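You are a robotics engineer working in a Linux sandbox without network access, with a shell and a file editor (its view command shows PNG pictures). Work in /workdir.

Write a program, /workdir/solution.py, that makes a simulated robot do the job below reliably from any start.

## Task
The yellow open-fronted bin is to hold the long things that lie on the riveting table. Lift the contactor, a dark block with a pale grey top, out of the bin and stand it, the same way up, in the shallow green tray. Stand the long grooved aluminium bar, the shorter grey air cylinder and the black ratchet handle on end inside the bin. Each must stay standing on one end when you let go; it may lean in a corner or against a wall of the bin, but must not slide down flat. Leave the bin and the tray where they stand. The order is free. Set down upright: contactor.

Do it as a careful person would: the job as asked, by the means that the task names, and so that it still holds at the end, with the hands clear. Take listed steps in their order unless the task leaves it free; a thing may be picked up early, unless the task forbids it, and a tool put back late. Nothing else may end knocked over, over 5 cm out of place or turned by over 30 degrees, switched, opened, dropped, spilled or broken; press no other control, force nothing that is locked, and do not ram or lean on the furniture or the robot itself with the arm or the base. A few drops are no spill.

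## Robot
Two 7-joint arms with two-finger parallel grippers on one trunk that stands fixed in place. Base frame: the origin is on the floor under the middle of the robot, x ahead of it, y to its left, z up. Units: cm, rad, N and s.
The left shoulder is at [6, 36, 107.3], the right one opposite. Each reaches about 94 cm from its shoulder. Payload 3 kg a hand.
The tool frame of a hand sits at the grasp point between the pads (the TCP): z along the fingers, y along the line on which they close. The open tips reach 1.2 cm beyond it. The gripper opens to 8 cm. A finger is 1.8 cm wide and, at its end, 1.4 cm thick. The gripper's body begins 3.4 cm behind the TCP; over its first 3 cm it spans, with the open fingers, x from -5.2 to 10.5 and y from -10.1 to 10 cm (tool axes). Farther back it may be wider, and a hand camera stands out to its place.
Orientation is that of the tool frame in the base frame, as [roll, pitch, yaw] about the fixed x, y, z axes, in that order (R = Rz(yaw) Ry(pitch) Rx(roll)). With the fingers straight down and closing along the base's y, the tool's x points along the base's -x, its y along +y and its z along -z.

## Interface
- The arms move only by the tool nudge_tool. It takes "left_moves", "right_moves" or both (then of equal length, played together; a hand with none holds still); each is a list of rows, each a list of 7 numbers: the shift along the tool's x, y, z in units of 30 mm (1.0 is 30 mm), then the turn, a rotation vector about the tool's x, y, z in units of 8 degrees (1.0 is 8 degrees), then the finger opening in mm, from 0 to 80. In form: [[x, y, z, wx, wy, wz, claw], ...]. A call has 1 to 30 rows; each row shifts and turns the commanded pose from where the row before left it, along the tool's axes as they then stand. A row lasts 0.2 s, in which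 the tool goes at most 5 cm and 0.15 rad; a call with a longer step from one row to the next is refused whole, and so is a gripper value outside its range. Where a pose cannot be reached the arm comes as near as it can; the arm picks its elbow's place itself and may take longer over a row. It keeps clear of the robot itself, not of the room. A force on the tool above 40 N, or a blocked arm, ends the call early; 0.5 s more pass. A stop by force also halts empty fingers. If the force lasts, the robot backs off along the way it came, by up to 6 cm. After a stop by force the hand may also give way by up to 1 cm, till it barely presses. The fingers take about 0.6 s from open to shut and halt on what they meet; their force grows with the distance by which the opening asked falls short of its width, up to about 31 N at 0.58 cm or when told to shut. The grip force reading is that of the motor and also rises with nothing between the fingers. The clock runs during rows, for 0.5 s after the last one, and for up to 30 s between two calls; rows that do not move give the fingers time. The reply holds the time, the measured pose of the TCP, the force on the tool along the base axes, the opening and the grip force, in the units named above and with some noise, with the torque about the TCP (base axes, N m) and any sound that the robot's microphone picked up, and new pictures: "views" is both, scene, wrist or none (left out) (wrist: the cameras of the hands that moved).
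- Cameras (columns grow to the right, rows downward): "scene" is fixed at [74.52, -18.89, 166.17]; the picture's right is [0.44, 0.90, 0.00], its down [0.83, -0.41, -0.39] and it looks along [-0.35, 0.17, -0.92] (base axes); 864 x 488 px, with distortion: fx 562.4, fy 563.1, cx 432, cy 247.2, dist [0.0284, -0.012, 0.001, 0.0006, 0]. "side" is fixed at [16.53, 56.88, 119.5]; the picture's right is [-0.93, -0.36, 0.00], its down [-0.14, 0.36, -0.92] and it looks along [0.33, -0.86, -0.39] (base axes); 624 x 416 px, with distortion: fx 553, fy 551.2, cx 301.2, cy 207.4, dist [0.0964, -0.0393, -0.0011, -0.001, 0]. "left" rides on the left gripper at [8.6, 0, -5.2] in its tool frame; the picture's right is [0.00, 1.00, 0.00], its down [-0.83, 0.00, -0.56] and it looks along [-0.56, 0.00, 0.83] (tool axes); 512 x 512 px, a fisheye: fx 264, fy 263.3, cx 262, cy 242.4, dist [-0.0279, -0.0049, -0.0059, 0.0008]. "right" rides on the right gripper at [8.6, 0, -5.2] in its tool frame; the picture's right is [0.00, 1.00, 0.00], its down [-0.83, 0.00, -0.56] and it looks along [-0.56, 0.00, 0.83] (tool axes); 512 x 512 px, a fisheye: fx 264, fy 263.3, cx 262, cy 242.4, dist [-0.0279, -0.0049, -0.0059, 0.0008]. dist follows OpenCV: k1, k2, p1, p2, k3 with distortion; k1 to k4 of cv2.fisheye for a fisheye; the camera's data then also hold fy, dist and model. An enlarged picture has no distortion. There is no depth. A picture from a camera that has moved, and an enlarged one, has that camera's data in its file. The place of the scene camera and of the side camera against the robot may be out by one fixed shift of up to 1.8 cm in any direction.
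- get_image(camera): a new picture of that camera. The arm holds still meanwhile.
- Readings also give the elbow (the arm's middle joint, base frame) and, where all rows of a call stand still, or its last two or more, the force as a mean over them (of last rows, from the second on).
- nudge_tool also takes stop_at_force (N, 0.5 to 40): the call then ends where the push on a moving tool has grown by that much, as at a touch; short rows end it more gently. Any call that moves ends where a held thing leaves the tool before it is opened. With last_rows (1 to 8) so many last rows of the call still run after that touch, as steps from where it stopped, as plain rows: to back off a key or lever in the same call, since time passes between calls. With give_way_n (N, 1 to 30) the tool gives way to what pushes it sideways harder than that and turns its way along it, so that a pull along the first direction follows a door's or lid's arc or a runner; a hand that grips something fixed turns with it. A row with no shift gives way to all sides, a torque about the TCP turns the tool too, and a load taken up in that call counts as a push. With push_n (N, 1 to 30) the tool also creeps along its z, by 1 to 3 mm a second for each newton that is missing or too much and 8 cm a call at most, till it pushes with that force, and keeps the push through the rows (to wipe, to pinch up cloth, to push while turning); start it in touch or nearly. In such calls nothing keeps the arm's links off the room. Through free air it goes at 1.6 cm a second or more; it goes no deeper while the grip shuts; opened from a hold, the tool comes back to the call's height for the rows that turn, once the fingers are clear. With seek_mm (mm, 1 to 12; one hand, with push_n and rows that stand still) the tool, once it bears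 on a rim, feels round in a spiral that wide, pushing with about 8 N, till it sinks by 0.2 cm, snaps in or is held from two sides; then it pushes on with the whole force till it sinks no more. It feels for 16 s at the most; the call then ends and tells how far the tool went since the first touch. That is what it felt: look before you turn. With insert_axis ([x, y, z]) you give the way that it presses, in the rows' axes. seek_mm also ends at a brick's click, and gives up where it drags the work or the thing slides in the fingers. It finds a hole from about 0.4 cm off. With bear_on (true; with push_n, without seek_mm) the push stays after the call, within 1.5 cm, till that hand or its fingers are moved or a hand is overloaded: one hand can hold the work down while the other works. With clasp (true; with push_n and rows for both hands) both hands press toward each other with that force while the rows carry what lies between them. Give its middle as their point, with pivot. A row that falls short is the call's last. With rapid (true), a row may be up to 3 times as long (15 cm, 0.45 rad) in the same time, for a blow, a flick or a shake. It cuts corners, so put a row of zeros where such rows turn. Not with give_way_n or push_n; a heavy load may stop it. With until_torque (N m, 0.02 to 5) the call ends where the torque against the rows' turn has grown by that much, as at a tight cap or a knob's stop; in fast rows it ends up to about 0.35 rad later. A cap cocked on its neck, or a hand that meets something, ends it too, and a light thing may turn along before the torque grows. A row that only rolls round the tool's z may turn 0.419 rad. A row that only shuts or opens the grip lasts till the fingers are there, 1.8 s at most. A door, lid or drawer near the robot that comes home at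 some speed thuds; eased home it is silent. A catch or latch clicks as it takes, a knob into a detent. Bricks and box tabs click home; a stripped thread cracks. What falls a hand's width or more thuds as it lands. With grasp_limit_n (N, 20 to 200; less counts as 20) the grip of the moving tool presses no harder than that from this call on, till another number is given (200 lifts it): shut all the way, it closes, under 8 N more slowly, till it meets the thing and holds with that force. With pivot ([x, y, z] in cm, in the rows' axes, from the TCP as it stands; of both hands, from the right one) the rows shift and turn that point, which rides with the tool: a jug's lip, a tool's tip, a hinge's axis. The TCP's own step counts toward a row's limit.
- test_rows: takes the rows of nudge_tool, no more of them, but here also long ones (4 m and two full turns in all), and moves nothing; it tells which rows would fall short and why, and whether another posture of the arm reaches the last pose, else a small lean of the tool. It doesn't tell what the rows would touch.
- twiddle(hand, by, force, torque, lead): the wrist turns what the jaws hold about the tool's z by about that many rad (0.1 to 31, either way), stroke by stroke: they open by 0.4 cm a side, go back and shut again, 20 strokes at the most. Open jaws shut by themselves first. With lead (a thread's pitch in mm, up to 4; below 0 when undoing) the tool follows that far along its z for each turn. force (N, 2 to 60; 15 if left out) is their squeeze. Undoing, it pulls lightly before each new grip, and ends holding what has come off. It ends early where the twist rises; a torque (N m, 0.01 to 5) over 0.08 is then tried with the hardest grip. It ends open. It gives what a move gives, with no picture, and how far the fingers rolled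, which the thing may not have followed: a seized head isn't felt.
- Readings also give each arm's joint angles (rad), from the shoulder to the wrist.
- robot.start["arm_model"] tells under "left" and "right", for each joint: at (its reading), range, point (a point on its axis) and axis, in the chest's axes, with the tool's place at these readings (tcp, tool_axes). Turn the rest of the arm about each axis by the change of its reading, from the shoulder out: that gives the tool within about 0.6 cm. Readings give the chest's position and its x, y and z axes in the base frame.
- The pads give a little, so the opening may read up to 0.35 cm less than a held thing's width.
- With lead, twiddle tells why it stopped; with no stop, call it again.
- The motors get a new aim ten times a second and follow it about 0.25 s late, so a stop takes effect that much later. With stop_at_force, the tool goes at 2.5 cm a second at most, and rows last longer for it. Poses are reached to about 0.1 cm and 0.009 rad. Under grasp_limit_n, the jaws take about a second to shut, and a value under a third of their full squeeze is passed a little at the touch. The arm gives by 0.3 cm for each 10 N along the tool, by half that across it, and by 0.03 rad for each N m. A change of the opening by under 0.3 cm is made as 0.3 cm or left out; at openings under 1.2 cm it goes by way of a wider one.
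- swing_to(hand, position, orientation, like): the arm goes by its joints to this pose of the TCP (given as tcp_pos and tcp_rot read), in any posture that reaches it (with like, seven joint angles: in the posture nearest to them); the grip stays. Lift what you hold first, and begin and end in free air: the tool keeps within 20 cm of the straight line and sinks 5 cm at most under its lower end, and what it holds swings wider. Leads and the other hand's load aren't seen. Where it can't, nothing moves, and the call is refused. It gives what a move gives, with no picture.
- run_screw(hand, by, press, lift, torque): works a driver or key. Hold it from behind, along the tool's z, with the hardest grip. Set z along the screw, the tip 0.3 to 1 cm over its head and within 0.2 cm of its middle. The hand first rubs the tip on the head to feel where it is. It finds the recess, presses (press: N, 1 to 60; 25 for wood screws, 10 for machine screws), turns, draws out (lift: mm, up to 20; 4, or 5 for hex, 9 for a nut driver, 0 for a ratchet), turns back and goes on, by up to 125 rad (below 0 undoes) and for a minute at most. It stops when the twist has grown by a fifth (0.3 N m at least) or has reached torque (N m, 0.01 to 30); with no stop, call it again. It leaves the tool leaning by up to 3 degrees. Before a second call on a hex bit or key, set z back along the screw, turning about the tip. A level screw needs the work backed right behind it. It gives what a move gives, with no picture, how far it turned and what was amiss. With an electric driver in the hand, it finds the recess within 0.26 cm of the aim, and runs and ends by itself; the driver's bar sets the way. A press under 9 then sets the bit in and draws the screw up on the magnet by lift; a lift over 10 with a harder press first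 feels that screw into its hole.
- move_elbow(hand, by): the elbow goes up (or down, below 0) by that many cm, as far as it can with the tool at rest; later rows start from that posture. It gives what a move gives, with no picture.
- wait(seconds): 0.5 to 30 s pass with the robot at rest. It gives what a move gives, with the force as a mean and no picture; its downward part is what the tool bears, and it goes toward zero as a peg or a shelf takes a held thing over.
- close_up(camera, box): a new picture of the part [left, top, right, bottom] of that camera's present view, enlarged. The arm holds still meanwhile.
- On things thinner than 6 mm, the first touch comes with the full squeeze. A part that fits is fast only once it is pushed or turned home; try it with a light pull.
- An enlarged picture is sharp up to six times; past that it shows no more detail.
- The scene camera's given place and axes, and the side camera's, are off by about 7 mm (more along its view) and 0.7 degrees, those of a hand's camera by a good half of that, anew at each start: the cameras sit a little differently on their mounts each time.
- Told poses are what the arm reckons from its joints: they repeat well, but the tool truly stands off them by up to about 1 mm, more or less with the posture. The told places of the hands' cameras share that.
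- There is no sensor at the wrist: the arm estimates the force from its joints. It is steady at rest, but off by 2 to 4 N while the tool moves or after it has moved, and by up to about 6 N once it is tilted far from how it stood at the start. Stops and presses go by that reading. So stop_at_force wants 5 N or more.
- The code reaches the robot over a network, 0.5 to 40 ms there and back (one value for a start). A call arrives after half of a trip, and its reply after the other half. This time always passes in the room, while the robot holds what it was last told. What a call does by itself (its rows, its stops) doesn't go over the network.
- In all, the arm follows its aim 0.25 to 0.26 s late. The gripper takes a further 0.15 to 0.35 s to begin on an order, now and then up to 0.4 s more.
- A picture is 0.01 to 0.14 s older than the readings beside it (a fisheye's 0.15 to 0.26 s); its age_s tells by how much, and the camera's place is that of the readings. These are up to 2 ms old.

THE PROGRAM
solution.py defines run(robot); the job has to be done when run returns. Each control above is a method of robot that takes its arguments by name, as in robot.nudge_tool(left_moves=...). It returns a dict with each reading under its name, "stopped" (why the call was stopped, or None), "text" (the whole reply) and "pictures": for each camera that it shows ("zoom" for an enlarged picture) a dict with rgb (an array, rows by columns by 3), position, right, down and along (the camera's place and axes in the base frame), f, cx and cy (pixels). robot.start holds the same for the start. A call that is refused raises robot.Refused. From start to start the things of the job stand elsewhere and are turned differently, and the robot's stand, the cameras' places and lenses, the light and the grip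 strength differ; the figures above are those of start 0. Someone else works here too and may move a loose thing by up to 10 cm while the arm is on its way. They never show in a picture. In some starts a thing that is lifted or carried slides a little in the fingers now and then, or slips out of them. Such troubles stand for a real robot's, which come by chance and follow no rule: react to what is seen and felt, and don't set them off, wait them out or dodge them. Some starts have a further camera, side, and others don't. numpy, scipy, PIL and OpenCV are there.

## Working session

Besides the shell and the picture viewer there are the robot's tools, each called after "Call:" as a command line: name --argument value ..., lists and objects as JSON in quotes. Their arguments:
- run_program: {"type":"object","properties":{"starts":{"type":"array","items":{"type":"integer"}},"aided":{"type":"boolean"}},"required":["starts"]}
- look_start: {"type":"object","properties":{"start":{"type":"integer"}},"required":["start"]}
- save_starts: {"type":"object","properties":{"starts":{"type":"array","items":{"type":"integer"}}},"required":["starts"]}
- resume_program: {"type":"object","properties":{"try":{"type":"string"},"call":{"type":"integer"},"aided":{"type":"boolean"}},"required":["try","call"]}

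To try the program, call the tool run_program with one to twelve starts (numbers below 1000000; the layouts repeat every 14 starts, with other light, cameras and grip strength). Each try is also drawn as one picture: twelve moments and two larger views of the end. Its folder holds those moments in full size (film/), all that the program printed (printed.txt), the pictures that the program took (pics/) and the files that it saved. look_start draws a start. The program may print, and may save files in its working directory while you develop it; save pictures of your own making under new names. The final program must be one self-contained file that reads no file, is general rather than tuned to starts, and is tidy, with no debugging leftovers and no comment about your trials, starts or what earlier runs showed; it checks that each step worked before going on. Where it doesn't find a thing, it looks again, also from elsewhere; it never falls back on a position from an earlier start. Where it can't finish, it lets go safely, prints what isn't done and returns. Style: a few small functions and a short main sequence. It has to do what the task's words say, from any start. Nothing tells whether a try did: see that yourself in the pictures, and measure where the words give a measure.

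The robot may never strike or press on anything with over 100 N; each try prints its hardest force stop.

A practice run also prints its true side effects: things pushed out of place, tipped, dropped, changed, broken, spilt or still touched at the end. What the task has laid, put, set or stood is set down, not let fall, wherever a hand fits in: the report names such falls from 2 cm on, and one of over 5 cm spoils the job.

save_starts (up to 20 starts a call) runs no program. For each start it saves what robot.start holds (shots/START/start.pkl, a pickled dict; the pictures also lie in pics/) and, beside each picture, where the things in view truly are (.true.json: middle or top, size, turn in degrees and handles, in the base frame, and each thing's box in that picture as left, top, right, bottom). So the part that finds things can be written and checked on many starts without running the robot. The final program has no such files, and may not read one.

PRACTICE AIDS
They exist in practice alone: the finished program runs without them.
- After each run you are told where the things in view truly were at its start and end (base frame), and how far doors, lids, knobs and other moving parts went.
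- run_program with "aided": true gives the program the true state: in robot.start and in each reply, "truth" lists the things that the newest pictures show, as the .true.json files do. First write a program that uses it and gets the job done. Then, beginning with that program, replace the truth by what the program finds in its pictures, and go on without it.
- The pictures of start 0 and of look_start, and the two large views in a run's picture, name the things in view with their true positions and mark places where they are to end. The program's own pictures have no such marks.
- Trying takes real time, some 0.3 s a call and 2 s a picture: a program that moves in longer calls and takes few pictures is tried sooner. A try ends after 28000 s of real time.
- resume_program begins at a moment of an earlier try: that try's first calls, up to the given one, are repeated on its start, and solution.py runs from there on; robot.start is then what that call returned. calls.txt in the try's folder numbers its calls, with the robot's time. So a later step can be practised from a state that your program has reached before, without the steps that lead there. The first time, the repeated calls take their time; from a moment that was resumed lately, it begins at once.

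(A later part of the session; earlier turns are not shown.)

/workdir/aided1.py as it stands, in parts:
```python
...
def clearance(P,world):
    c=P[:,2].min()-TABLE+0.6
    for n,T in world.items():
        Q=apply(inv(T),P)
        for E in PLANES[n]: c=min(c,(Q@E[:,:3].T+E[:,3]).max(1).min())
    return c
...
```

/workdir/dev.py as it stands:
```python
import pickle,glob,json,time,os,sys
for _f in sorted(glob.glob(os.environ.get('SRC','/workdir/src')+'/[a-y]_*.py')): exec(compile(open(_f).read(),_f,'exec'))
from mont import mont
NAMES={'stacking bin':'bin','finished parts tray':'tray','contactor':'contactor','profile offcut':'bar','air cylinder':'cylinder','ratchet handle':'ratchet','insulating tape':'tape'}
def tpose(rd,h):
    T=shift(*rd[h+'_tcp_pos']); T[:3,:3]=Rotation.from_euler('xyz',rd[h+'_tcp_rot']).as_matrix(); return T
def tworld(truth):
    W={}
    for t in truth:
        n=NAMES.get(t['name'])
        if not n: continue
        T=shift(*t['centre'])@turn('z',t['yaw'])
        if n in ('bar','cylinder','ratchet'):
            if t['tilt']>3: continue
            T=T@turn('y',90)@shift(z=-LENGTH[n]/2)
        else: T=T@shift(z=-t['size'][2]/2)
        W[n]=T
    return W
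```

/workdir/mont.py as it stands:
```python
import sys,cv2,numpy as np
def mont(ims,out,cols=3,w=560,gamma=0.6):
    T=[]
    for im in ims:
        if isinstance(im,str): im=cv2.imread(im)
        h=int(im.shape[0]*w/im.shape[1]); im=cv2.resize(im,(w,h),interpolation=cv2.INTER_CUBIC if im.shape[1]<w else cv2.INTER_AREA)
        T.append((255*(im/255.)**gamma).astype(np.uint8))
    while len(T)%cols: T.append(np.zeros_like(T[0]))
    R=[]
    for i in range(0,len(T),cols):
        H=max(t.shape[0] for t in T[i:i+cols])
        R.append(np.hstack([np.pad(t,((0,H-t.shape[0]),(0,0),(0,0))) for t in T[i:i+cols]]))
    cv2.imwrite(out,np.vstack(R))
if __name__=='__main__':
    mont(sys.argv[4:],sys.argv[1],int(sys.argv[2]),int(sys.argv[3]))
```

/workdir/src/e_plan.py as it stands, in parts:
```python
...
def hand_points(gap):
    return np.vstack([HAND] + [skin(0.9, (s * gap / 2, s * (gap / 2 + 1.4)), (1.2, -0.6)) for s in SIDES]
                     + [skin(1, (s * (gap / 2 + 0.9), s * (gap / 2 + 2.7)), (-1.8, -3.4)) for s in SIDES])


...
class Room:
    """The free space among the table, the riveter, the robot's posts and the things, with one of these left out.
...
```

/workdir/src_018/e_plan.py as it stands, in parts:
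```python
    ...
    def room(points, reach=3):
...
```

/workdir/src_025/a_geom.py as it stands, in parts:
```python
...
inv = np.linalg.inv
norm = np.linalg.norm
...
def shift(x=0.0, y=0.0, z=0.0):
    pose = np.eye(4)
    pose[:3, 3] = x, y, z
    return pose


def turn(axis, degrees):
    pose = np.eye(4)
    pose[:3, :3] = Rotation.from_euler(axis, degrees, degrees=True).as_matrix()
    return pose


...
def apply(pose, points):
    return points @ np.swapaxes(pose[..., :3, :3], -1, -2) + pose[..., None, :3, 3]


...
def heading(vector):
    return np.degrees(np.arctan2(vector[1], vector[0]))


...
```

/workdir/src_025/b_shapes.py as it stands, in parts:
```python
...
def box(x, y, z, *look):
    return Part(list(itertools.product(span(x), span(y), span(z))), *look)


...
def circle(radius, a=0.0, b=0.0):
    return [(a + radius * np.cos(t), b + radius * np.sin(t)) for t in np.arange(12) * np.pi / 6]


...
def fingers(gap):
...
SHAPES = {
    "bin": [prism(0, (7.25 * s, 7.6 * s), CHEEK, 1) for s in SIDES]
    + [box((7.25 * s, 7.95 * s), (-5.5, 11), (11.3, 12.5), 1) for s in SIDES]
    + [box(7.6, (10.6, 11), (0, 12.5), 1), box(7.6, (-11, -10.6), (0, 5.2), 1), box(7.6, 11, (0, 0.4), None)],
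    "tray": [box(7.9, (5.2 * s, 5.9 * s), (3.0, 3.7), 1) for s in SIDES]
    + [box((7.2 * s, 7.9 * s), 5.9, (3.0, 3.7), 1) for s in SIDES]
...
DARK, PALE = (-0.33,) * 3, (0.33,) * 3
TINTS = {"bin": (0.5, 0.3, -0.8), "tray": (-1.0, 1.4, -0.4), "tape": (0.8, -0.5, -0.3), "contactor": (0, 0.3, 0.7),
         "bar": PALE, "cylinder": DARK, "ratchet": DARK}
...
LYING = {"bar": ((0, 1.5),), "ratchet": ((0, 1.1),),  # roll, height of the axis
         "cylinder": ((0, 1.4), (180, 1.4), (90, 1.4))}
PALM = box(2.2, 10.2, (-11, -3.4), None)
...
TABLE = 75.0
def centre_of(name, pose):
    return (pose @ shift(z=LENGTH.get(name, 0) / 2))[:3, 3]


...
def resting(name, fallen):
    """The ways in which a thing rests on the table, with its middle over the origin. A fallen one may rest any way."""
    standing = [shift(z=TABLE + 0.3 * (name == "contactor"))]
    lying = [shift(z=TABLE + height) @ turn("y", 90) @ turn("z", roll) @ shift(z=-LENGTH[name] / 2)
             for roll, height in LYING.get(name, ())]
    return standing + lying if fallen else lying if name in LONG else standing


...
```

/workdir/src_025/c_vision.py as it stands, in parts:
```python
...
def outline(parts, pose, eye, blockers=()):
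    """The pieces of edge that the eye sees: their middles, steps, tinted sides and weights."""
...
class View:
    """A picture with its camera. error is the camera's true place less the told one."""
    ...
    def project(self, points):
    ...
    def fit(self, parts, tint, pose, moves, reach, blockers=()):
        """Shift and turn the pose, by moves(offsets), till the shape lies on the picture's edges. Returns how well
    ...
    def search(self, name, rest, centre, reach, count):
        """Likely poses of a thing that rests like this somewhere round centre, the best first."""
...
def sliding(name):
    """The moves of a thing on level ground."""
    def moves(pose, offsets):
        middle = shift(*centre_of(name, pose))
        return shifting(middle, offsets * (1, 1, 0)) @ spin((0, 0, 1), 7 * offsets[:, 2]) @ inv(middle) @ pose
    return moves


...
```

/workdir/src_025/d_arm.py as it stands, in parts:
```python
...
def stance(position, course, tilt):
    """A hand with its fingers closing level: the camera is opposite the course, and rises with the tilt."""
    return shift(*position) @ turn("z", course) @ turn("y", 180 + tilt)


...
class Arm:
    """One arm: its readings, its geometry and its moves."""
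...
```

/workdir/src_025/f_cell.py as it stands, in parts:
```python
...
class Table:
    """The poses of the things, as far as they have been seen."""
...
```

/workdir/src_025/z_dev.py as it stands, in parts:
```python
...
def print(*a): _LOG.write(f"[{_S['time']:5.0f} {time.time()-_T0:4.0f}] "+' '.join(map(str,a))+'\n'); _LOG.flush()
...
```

View /workdir/m.png

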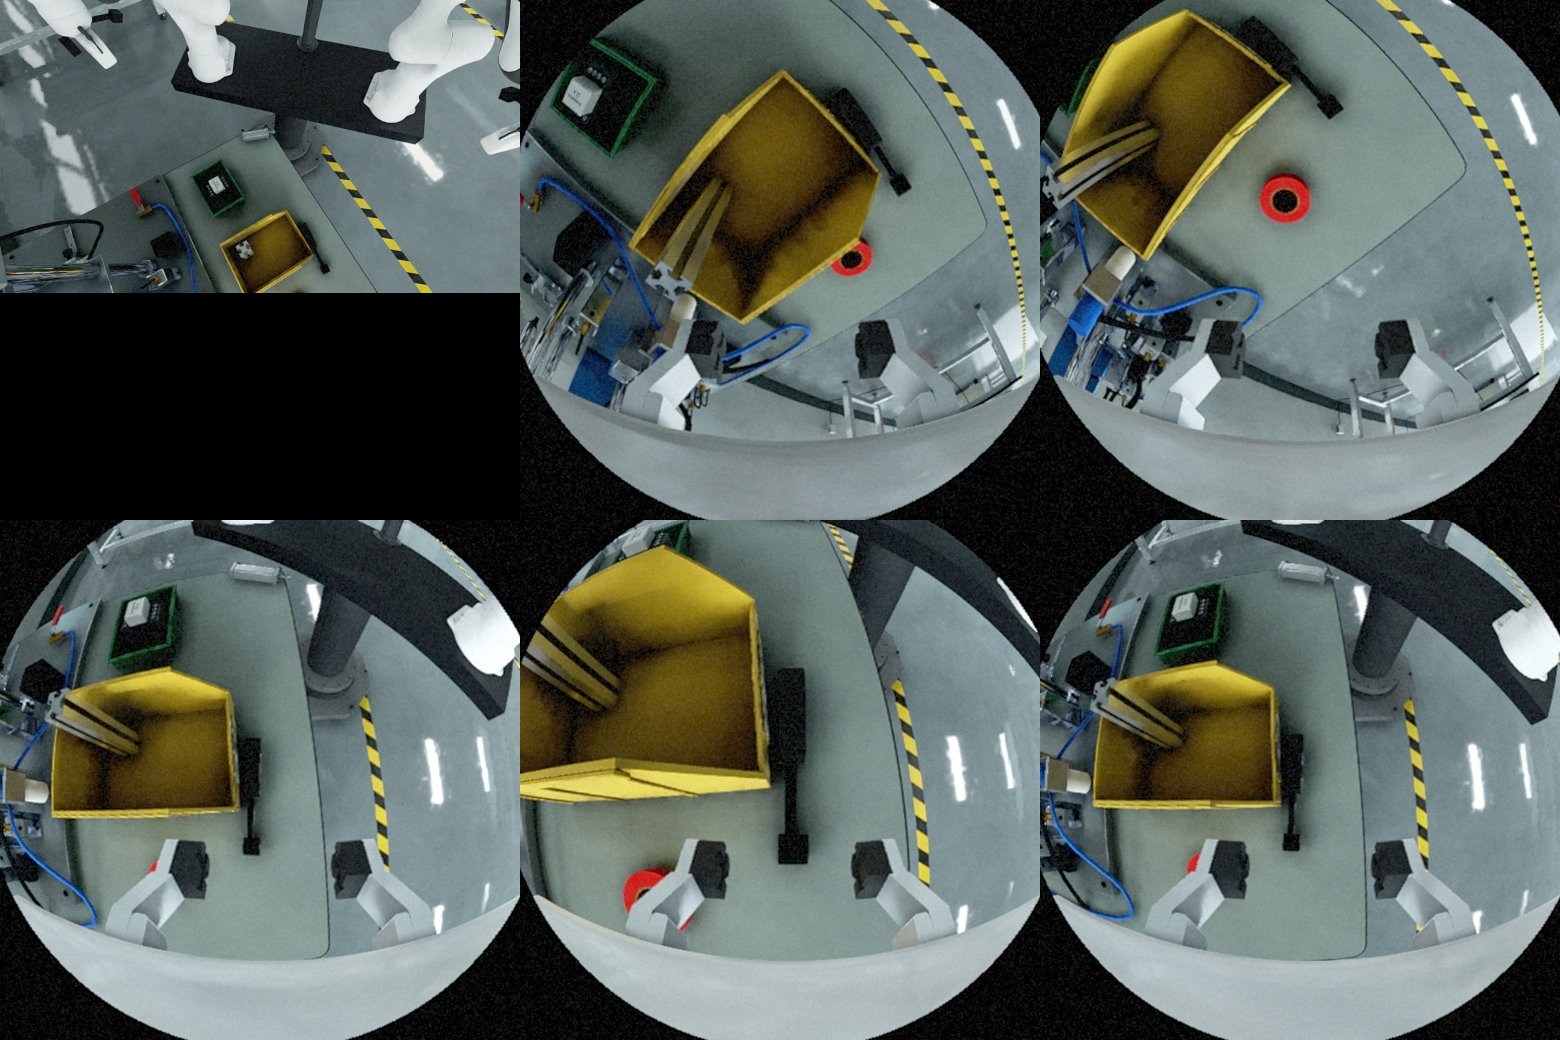

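```bash
cd /workdir && cat > pic.py <<'EOF'
from dev import *
def load(run,name,err=(0,0,0)):
    c=json.load(open(f'runs/{run}/pics/{name}.json')); c['rgb']=cv2.imread(f'runs/{run}/pics/{name}.png')[...,::-1].copy()
    return View(c,np.array(err,float))
def table(things,fallen=()):
    t=Table(None,[]); t.things=dict(things); t.fallen=set(fallen); return t
def draw(v,items,gamma=1):
    im=np.ascontiguousarray(v.image.astype(np.uint8)[...,::-1]); im=cv2.resize(im,None,fx=2,fy=2,interpolation=cv2.INTER_CUBIC)
    for parts,pose in items:
        for p in v.project(apply(pose,outline(parts,pose,v.eye)[0])): cv2.circle(im,(int(2*p[0]+1),int(2*p[1]+1)),1,(0,0,255),-1)
    return im
EOF
cat > t9.py <<'EOF'
from pic import *
B=shift(68.6,4.8,75)@turn('z',-135)
for nm in ('183_scene','192_left','199_left','203_left','205_left','221_left','223_left'):
    v=load('026_start133',nm); s,b=v.fit(SHAPES['bin'],TINTS['bin'],B,sliding('bin'),2.0); o=f'{nm} bin {s:.2f} '
    for roll,h in ((0,1.1),(90,1.28),(45,1.25)):
        LYING['ratchet']=((roll,h),); best=(0,)
        for g in v.search('ratchet',resting('ratchet',False)[0],(63.7,18.1),12,4):
            sc,p=v.fit(SHAPES['ratchet'],TINTS['ratchet'],g,sliding('ratchet'),.9,[(SHAPES['bin'],b)])
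            if sc>best[0]: best=(round(float(sc),2),apply(inv(b),centre_of('ratchet',p))[0][:2].round(1).tolist(),round(heading(p[:3,2])))
        o+=f'| {roll}: {best} '
    print(o)
EOF
python3 t9.py; P=runs/026_start130/pics; python3 mont.py m.png 3 520 $P/031_left.png $P/040_left.png $P/061_left.png $P/076_left.png $P/078_left.png $P/084_right.png
```

```text
183_scene bin 1.07 | 0: (1.0, [-6.0, -12.7], 40) | 90: (1.09, [-6.0, -12.7], 39) | 45: (0.77, [-6.0, -12.5], 40) 
192_left bin 0.97 | 0: (0.74, [-6.0, -12.6], 43) | 90: (0.91, [-6.1, -12.8], 40) | 45: (0.65, [-5.3, -12.9], 44) 
199_left bin 0.89 | 0: (0.73, [-6.0, -12.7], 42) | 90: (1.01, [-5.8, -12.8], 40) | 45: (0.67, [-5.8, -12.9], 43) 
203_left bin 0.91 | 0: (0.85, [-6.0, -12.6], 42) | 90: (0.94, [-6.1, -12.7], 40) | 45: (0.66, [-6.0, -12.9], 43) 
205_left bin 0.69 | 0: (0.77, [-6.0, -12.8], 40) | 90: (0.95, [-6.1, -12.8], 40) | 45: (0.62, [-6.0, -12.9], 43) 
221_left bin 0.93 | 0: (0.8, [-6.0, -12.5], 40) | 90: (0.93, [-6.0, -12.8], 40) | 45: (0.61, [-6.1, -13.0], 43) 
223_left bin 0.73 | 0: (0.71, [-6.0, -12.8], 41) | 90: (0.83, [-6.1, -12.8], 40) | 45: (0.64, [-6.0, -12.9], 43) 
```

View /workdir/m.png

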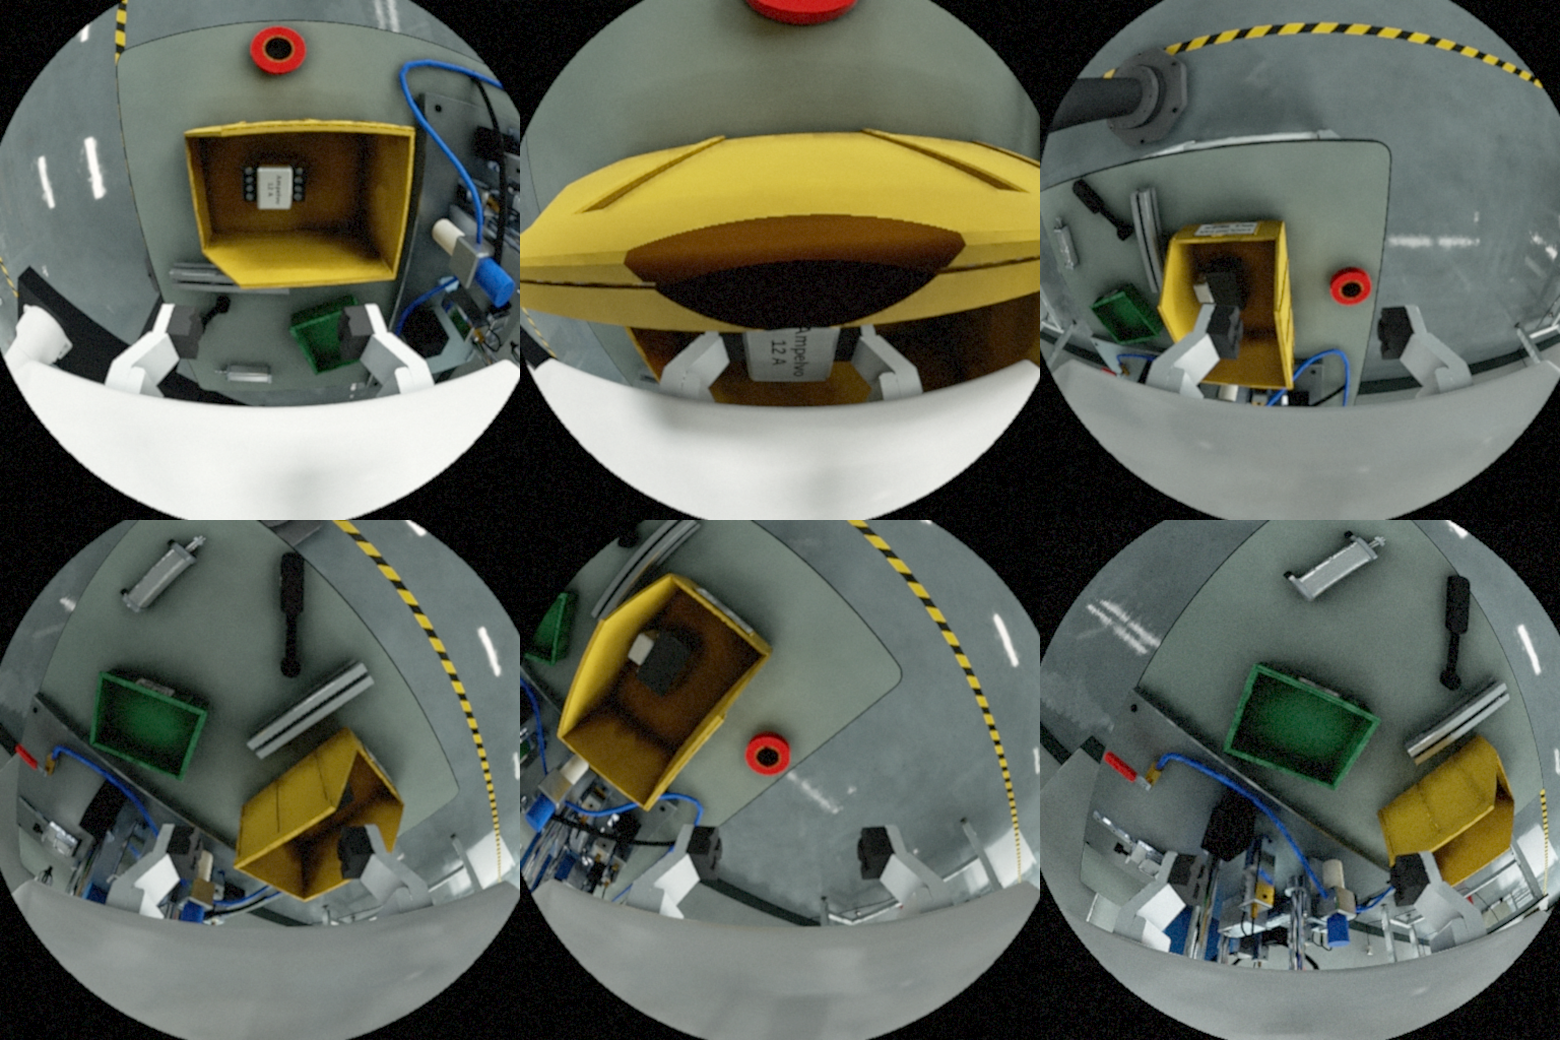

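```bash
cd /workdir && cat > t10.py <<'EOF'
from dev import *
B=shift(70,0,75); room=Room({'bin':B})
for zt in (4.2,4.6,5.0):
  print('TCP z',zt,'  rows: y -6..2, cols: x -4..5; best clearance(tilt)')
  for y in (-6,-3,-1,0,1):
    o=''
    for x in range(-4,6):
        best=max((room(apply(B@stance((x,y,zt),c,t),hand_points(8))).min(),t,c) for c in (0,180) for t in range(-40,50,4))
        o+=f'{best[0]:5.1f}({best[1]:3d},{best[2]//180})'
    print(y,o)
# hand turned so that it comes in from the front
for zt in (4.6,):
  for y in (-7,-5,-3,0):
    print('yaw',y,[ (c,round(float(max(room(apply(B@stance((x,y,zt),c,t),hand_points(8))).min() for t in range(-40,50,4) for x in (0,))),1)) for c in (0,10,20,30,45,60,90)])
EOF
python3 t10.py
```

```text
TCP z 4.2   rows: y -6..2, cols: x -4..5; best clearance(tilt)
-6  -0.1( 48,0) -0.1( 48,1) -0.1( 44,0) -0.1( 36,0) -0.1( 12,1) -0.1( 36,1) -0.1( 44,1) -0.1( 48,1) -0.1( 48,1) -0.1( 48,1)
-3   0.7( 16,0)  0.6( 28,0)  0.2( 24,0)  0.3(-16,0)  0.3( -8,1)  0.3(-16,1)  0.2( 24,1)  0.6( 28,1)  0.7( 16,1)  0.8( 16,1)
-1   0.7( 16,0)  0.6( 28,0)  0.2( 24,0)  0.3(-16,0)  0.3( -8,1)  0.3(-16,1)  0.2( 24,1)  0.6( 28,1)  0.7( 16,1)  0.8( 16,1)
0   0.4( 20,0)  0.4( 28,0)  0.2( 24,0)  0.3(-16,0)  0.3( -8,1)  0.3(-16,1)  0.2( 24,1)  0.4( 28,1)  0.4( 20,1)  0.4( 20,1)
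1   0.2( 24,0)  0.2( 24,0)  0.2( 24,0)  0.2(-16,0)  0.2(-16,1)  0.2(-16,1)  0.2( 24,1)  0.2( 24,1)  0.2( 24,1)  0.2( 48,1)
TCP z 4.6   rows: y -6..2, cols: x -4..5; best clearance(tilt)
-6  -0.1( 48,0) -0.1( 48,0) -0.1( 44,0) -0.1( 36,0) -0.1( 44,1) -0.1( 36,1) -0.1( 44,1) -0.1( 48,1) -0.1( 48,1) -0.1( 48,1)
-3   1.0( 12,0)  0.9( 28,0)  0.6( 24,0)  0.2( 20,0)  0.3( -8,1)  0.2( 20,1)  0.6( 24,1)  0.9( 28,1)  1.0( 12,1)  1.0( 12,1)
-1   1.1( 16,0)  1.0( 28,0)  0.6( 24,0)  0.2( 20,0)  0.3( -8,1)  0.2( 20,1)  0.6( 24,1)  1.0( 28,1)  1.1( 16,1)  1.1( 12,1)
0   0.4( 20,0)  0.4( 20,0)  0.4( 24,0)  0.2( 20,0)  0.3( -8,1)  0.2( 20,1)  0.4( 24,1)  0.4( 20,1)  0.4( 20,1)  0.4( 20,1)
1   0.2( 24,0)  0.2( 24,0)  0.2( 24,0)  0.2( 20,0)  0.2(-16,1)  0.2( 20,1)  0.2( 24,1)  0.2( 24,1)  0.2( 24,1)  0.2( 24,1)
TCP z 5.0   rows: y -6..2, cols: x -4..5; best clearance(tilt)
-6  -0.1( 48,0) -0.1( 48,0) -0.1( 44,0) -0.1( 36,0) -0.1( 40,1) -0.1( 36,1) -0.1( 44,1) -0.1( 48,1) -0.1( 48,1) -0.1( 48,1)
-3   1.3( 12,0)  1.0( 24,0)  0.7( 24,0)  0.4( 20,0)  0.2(-16,1)  0.4( 20,1)  0.7( 24,1)  1.0( 24,1)  1.3( 12,1)  1.1( 12,1)
-1   1.4( 16,0)  1.0( 28,0)  0.7( 24,0)  0.4( 20,0)  0.2(-16,1)  0.4( 20,1)  0.7( 24,1)  1.0( 28,1)  1.4( 16,1)  1.1( 12,1)
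0   0.4( 20,0)  0.4( 20,0)  0.4( 20,0)  0.4( 20,0)  0.2(-16,1)  0.4( 20,1)  0.4( 20,1)  0.4( 20,1)  0.4( 20,1)  0.4( 20,1)
1   0.2( 24,0)  0.2( 24,0)  0.2( 24,0)  0.2( 20,0)  0.2(-16,1)  0.2( 20,1)  0.2( 24,1)  0.2( 24,1)  0.2( 24,1)  0.2( 24,1)
yaw -7 [(0, 0.0), (10, -0.2), (20, -0.1), (30, -0.1), (45, -0.1), (60, -0.1), (90, -0.0)]
yaw -5 [(0, 0.2), (10, 0.1), (20, 0.2), (30, 0.5), (45, -0.1), (60, -0.1), (90, -0.0)]
yaw -3 [(0, 0.3), (10, 0.2), (20, 0.0), (30, 0.1), (45, -0.1), (60, -0.1), (90, -0.0)]
yaw 0 [(0, 0.3), (10, 0.2), (20, 0.0), (30, -0.1), (45, -0.2), (60, -0.1), (90, -0.0)]
```

Call:
save_starts --starts '[130,133]'

```text
shots/130: start.pkl, pics/000_scene.true.json, pics/000_right.true.json, pics/000_left.true.json, pics/000_side.true.json
shots/133: start.pkl, pics/000_scene.true.json, pics/000_right.true.json, pics/000_left.true.json, pics/000_side.true.json
```

```bash
cd /workdir && P=runs/026_start135/pics; python3 mont.py m.png 3 480 $P/021_left.png $P/030_scene.png $P/035_right.png $P/038_right.png $P/040_right.png $P/052_right.png; cat rv.py | head -30
```

```text
from dev import *
from t1 import draw,bgr
def load(run):
    """wrist views of a run: pic number -> (View, rec)"""
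    rec=pickle.load(open(f'runs/{run}/rec.pkl','rb')); files=sorted(f for f in glob.glob(f'runs/{run}/pics/*.png') if not f.split('/')[-1].startswith('000'))
    out={}
    for r in rec:
        cam=dict(r['cam']); cam['rgb']=cv2.imread(files[r['pic']-1])[...,::-1].copy()
        out[r['pic']]=(View(cam,r['eye']-np.array(cam['position']),[(fingers(r['gap'])+[PALM],r['pose'])]),r)
    return out
def crop(im,V,pt,k,half):
    u,v=(V.project(np.array(pt))*k).astype(int); im=np.pad(im,((half,half),(half,half),(0,0))); return im[v:v+2*half,u:u+2*half]
```

View /workdir/m.png

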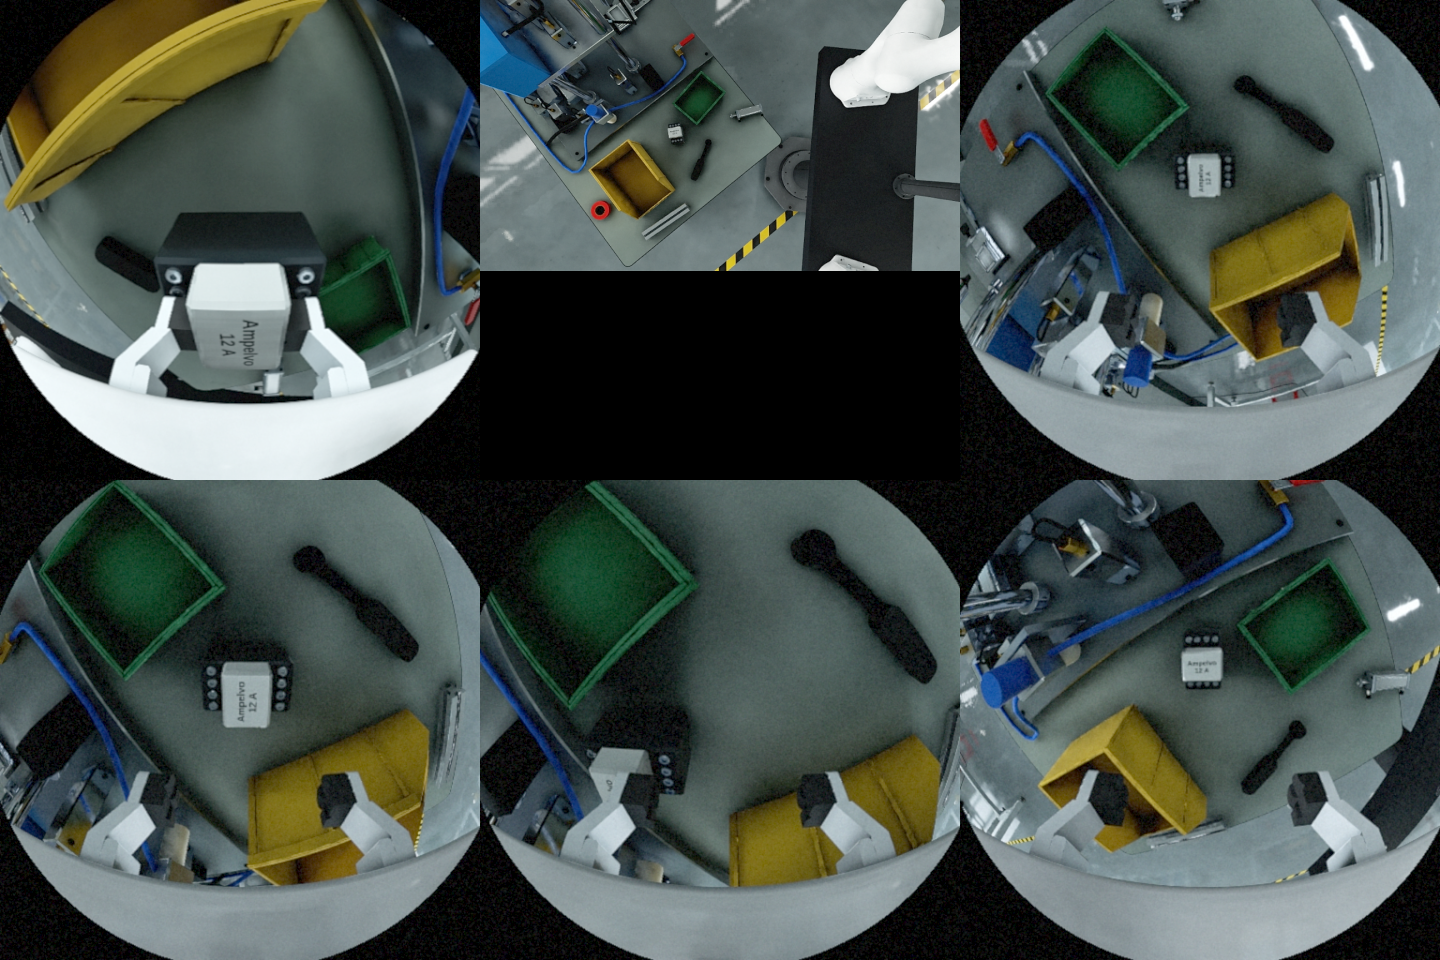

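```bash
cd /workdir && cp solution.py final_026.py && cat > solution.py <<'EOF'
def run(robot):
    print({k: robot.start.get(k) for k in ("time", "left_tcp_pos", "left_tcp_rot", "stopped")})
    r = robot.get_image(camera="left")
    print([(t["name"], t.get("centre"), t.get("yaw"), t.get("tilt")) for t in r.get("truth", []) if "centre" in t])
EOF
```

```text
(no output)
```

Call:
resume_program --try "026_start130" --call 33 --aided true

```text
start 130: the program ran to its end; ended at 90 s after 1 calls; force stops 0; side effects: contactor tipped; contactor was dropped, not set down; contactor was let fall 6 cm into its place; picture: runs/028_start130/film.png
truly, at the start (base frame, cm): contactor middle [74.3, 13.5, 79.0], turned -135.0 degrees; done tray top [61.2, -13.9, 75.3], turned -115.0 degrees; air cylinder middle [40.8, -9.0, 76.3], turned 130.0 degrees; bin top [75.7, 12.1, 75.4], turned -135.0 degrees; profile offcut middle [59.5, 8.3, 76.5], turned 130.0 degrees; ratchet handle middle [47.4, 5.7, 76.1], turned 0.0 degrees; spin riveter air valve middle [64.1, -39.1, 81.1], turned to 0.0 degrees (shut 0.0, open 90.0); stacking bin middle [75.7, 12.1, 81.2], turned -135.0 degrees; finished parts tray middle [61.2, -13.9, 76.8], turned -115.0 degrees; spin riveter peening head middle [89.8, -45.9, 98.9], slid to 0.0 (shut 0.0, open 6.0); insulating tape middle [87.7, 24.1, 75.9], turned -135.0 degrees
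truly, at the end (base frame, cm): contactor middle [72.4, 11.3, 77.6], turned -130.0 degrees; done tray top [61.2, -13.9, 75.3], turned -115.0 degrees; air cylinder middle [40.8, -9.0, 76.3], turned 130.0 degrees; bin top [75.5, 11.9, 75.4], turned -135.0 degrees; profile offcut middle [59.5, 8.3, 76.5], turned 130.0 degrees; ratchet handle middle [47.4, 5.7, 76.1], turned 0.0 degrees; stacking bin middle [75.5, 11.9, 81.2], turned -135.0 degrees; insulating tape middle [87.7, 24.1, 75.9], turned -135.0 degrees; finished parts tray middle [61.2, -13.9, 76.8], turned -115.0 degrees; spin riveter air valve middle [64.1, -39.1, 81.1], turned to 0.0 degrees (shut 0.0, open 90.0)
truly, parts that move: spin riveter air valve turns from 0 (shut) to 90 (open) degrees: 0 at the start, 0 to 0 on the way, 0 at the end; spin riveter peening head slides from 0 (shut) to 60 (open) mm: 0 at the start, 0 to 0 on the way, 0 at the end
{'time': 90.4, 'left_tcp_pos': [74.33, 12.3, 90.94], 'left_tcp_rot': [3.14, -0.104, 0.688], 'stopped': 'stopped in row 6 (left hand): the held thing left the tool; the commanded pose is now the measured one'}
[('contactor', [72.4, 11.3, 77.6], -130.0, 90), ('air cylinder', [40.8, -9.0, 76.3], 130.0, 0), ('profile offcut', [59.5, 8.3, 76.5], 130.0, 0), ('ratchet handle', [47.4, 5.7, 76.1], 0.0, 0), ('stacking bin', [75.5, 11.9, 81.2], -135.0, 0), ('insulating tape', [87.7, 24.1, 75.9], -135.0, 0), ('finished parts tray', [61.2, -13.9, 76.8], -115.0, 0), ('spin riveter air valve', [64.1, -39.1, 81.1], None, None)]
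```

```bash
cd /workdir && cp final_026.py solution.py
```

```text
(no output)
```

```bash
cd /workdir && cat > t11.py <<'EOF'
from pic import *
B=shift(75.5,11.9,75)@turn('z',-135)
base=SHAPES['contactor']; top=base[1]
rest=shift(z=TABLE+2.45)@turn('y',90)@shift(z=-3.6)
V={'t0':[box(2.15,3.5,(0,4.8),0),top],'t-1':[box(2.15,3.5,(0,4.8),-1),top],'t0w.6':[box(2.15,3.5,(0,4.8),0,.6),top]}
for nm in ('049_scene','052_left','056_right','061_left','066_left','070_right','074_left','076_left','078_left','084_right'):
    v=load('026_start130',nm); s,b=v.fit(SHAPES['bin'],TINTS['bin'],B,sliding('bin'),2.0); o=f'{nm:10} bin {s:.2f} '
    for k,parts in [('up',base)]+list(V.items()):
      for tint in ([TINTS['contactor']] if k!='t-1' else [TINTS['contactor'],PALE]):
        SHAPES['contactor']=parts; T0=TINTS['contactor']; TINTS['contactor']=tint; R=[]
        for g in v.search('contactor',rest if k!='up' else shift(z=75.3),(72,11),22,5):
            sc,p=v.fit(parts,tint,g,sliding('contactor'),.9,[(SHAPES['bin'],b)]); c=apply(inv(b),centre_of('contactor',p))[0][:2]
            R.append((sc,norm(c-(2.6,-1.8))<1.5 and abs(heading((inv(b)@p)[:3,2])-5)<20,c))
        good=max([r for r in R if r[1]],default=(0,0,np.zeros(2)),key=lambda r:r[0]); TINTS['contactor']=T0
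        o+=f"| {k}{'P'*(tint==PALE)} {good[0]:.2f}/{max([r[0] for r in R if not r[1]],default=0):.2f} {good[2].round(1) if k=='t0' else ''}"
    print(o)
EOF
python3 t11.py
```

```text
049_scene  bin 1.02 | up 0.00/0.48 | t0 0.74/0.55 [ 2.7 -1.9]| t-1 0.00/0.49 | t-1P 0.00/0.51 | t0w.6 0.00/0.42 
052_left   bin 0.61 | up 0.00/0.35 | t0 0.00/0.47 [0. 0.]| t-1 0.00/0.45 | t-1P 0.00/0.43 | t0w.6 0.00/0.48 
056_right  bin 0.64 | up 0.00/0.71 | t0 0.00/0.41 [0. 0.]| t-1 0.00/0.38 | t-1P 0.00/0.38 | t0w.6 0.00/0.43 
061_left   bin 0.65 | up 0.00/0.61 | t0 0.47/0.39 [ 2.2 -2.3]| t-1 0.00/0.41 | t-1P 0.00/0.59 | t0w.6 0.51/0.43 
066_left   bin 0.64 | up 0.00/0.56 | t0 0.00/0.54 [0. 0.]| t-1 0.00/0.48 | t-1P 0.00/0.50 | t0w.6 0.00/0.57 
070_right  bin 0.67 | up 0.00/0.71 | t0 0.00/0.45 [0. 0.]| t-1 0.00/0.42 | t-1P 0.00/0.41 | t0w.6 0.00/0.46 
074_left   bin 0.63 | up 0.00/0.51 | t0 0.70/0.43 [ 2. -2.]| t-1 0.49/0.66 | t-1P 0.58/0.59 | t0w.6 0.75/0.69 
076_left   bin 0.61 | up 0.00/0.48 | t0 0.00/0.54 [0. 0.]| t-1 0.00/0.53 | t-1P 0.00/0.53 | t0w.6 0.00/0.62 
078_left   bin 0.57 | up 0.00/0.58 | t0 0.64/0.39 [ 2.4 -2.3]| t-1 0.53/0.38 | t-1P 0.60/0.42 | t0w.6 0.70/0.39 
084_right  bin 0.77 | up 0.00/0.47 | t0 0.00/0.45 [0. 0.]| t-1 0.00/0.50 | t-1P 0.00/0.47 | t0w.6 0.00/0.32 
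```

```bash
cd /workdir && cat >> pic.py <<'EOF'
def campose(c):
    T=shift(*c['position']); T[:3,:3]=np.transpose([c['right'],c['down'],c['along']]); return T
@cache
def arms_of(s):
    class R: pass
    r=R(); r.start=pickle.load(open(f'shots/{s}/start.pkl','rb'))
    return {h:(Arm(r,h),inv(tpose(r.start,h))@campose(r.start['pictures'][h])) for h in ('left','right')}
def loadh(run,name,gap=8):
    v=load(run,name); h=name.split('_')[1]
    if h=='scene': return v
    a,mount=arms_of(run.split('start')[1])[h]; hand=campose(v.camera)@inv(mount)
    return View(v.camera,hand[:3,:3]@a.camera_error,[(fingers(gap)+[PALM],hand)])
EOF
cat > t11.py <<'EOF'
from pic import *
B=shift(75.5,11.9,75)@turn('z',-135)
base=SHAPES['contactor']; top=base[1]; T0=TINTS['contactor']
rest=shift(z=TABLE+2.45)@turn('y',90)@shift(z=-3.6)
V={'up':(base,T0),'t0':([box(2.15,3.5,(0,4.8),0),top],T0),'t0w':([box(2.15,3.5,(0,4.8),0,.6),top],T0),'ny':([box(2.15,3.5,(0,4.8),1),top],(-.6,0,.6)),'red':([box(2.15,3.5,(0,4.8),-1),top],(.8,.2,0))}
ims=[]
for nm in ('049_scene','052_left','061_left','064_scene','066_left','074_left','076_left','078_left'):
    v=loadh('026_start130',nm); s,b=v.fit(SHAPES['bin'],TINTS['bin'],B,sliding('bin'),2.0); o=f'{nm:10} bin {s:.2f} '
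    for k,(parts,tint) in V.items():
        SHAPES['contactor']=parts; TINTS['contactor']=tint; R=[]
        for g in v.search('contactor',rest if k!='up' else shift(z=75.3),(72,11),22,5):
            sc,p=v.fit(parts,tint,g,sliding('contactor'),.9,[(SHAPES['bin'],b)]); c=apply(inv(b),centre_of('contactor',p))[0][:2]
            R.append((sc,norm(c-(2.6,-1.8))<1.5 and abs(heading((inv(b)@p)[:3,2])-5)<20,c))
        good=max([r for r in R if r[1]],default=(0,0,np.zeros(2)),key=lambda r:r[0])
        sc,p=v.fit(parts,tint,b@shift(2.6,-1.8,-75)@turn('z',5)@rest,sliding('contactor'),.6,[(SHAPES['bin'],b)])
        o+=f"| {k} {good[0]:.2f}({sc:.2f})/{max([r[0] for r in R if not r[1]],default=0):.2f} "
        if k=='t0':
            o+=str(apply(inv(b),centre_of('contactor',p))[0][:2].round(1)); u=(2*v.project(centre_of('contactor',p))).astype(int)
            ims.append(np.pad(draw(v,[(parts,p)]),((150,150),(150,150),(0,0)))[u[1]:u[1]+300,u[0]:u[0]+300])
    print(o)
mont(ims,'m.png',4,330)
EOF
python3 t11.py
```

```text
049_scene  bin 1.02 | up 0.00(0.00)/0.48 | t0 0.74(0.75)/0.55 [ 2.7 -1.8]| t0w 0.00(0.62)/0.42 | ny 0.73(0.73)/0.59 | red 0.67(0.68)/0.57 
052_left   bin 0.69 | up 0.00(0.00)/0.42 | t0 0.00(0.25)/0.48 [ 2.1 -1.2]| t0w 0.00(0.19)/0.51 | ny 0.00(0.27)/0.32 | red 0.00(0.25)/0.42 
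061_left   bin 0.84 | up 0.00(0.73)/0.35 | t0 0.51(0.50)/0.26 [ 2.6 -2.1]| t0w 0.55(0.55)/0.39 | ny 0.45(0.45)/0.35 | red 0.00(0.52)/0.33 
064_scene  bin 1.02 | up 0.00(0.00)/0.48 | t0 0.75(0.74)/0.59 [ 2.7 -1.9]| t0w 0.00(0.62)/0.49 | ny 0.71(0.72)/0.61 | red 0.67(0.68)/0.59 
066_left   bin 0.72 | up 0.00(0.00)/0.46 | t0 0.00(0.28)/0.51 [ 3.3 -2.2]| t0w 0.00(0.21)/0.45 | ny 0.00(0.28)/0.41 | red 0.00(0.24)/0.39 
074_left   bin 0.89 | up 0.00(0.75)/0.53 | t0 0.83(0.83)/0.40 [ 2.5 -1.7]| t0w 0.86(0.86)/0.64 | ny 0.75(0.75)/0.48 | red 0.83(0.83)/0.61 
076_left   bin 0.86 | up 0.00(0.00)/0.42 | t0 0.00(0.34)/0.58 [ 3.2 -2.3]| t0w 0.00(0.27)/0.31 | ny 0.00(0.20)/0.31 | red 0.00(0.21)/0.56 
078_left   bin 0.89 | up 0.00(1.01)/0.62 | t0 0.68(0.68)/0.40 [ 2.4 -1.9]| t0w 0.74(0.74)/0.35 | ny 0.56(0.56)/0.44 | red 0.69(0.69)/0.42 
```

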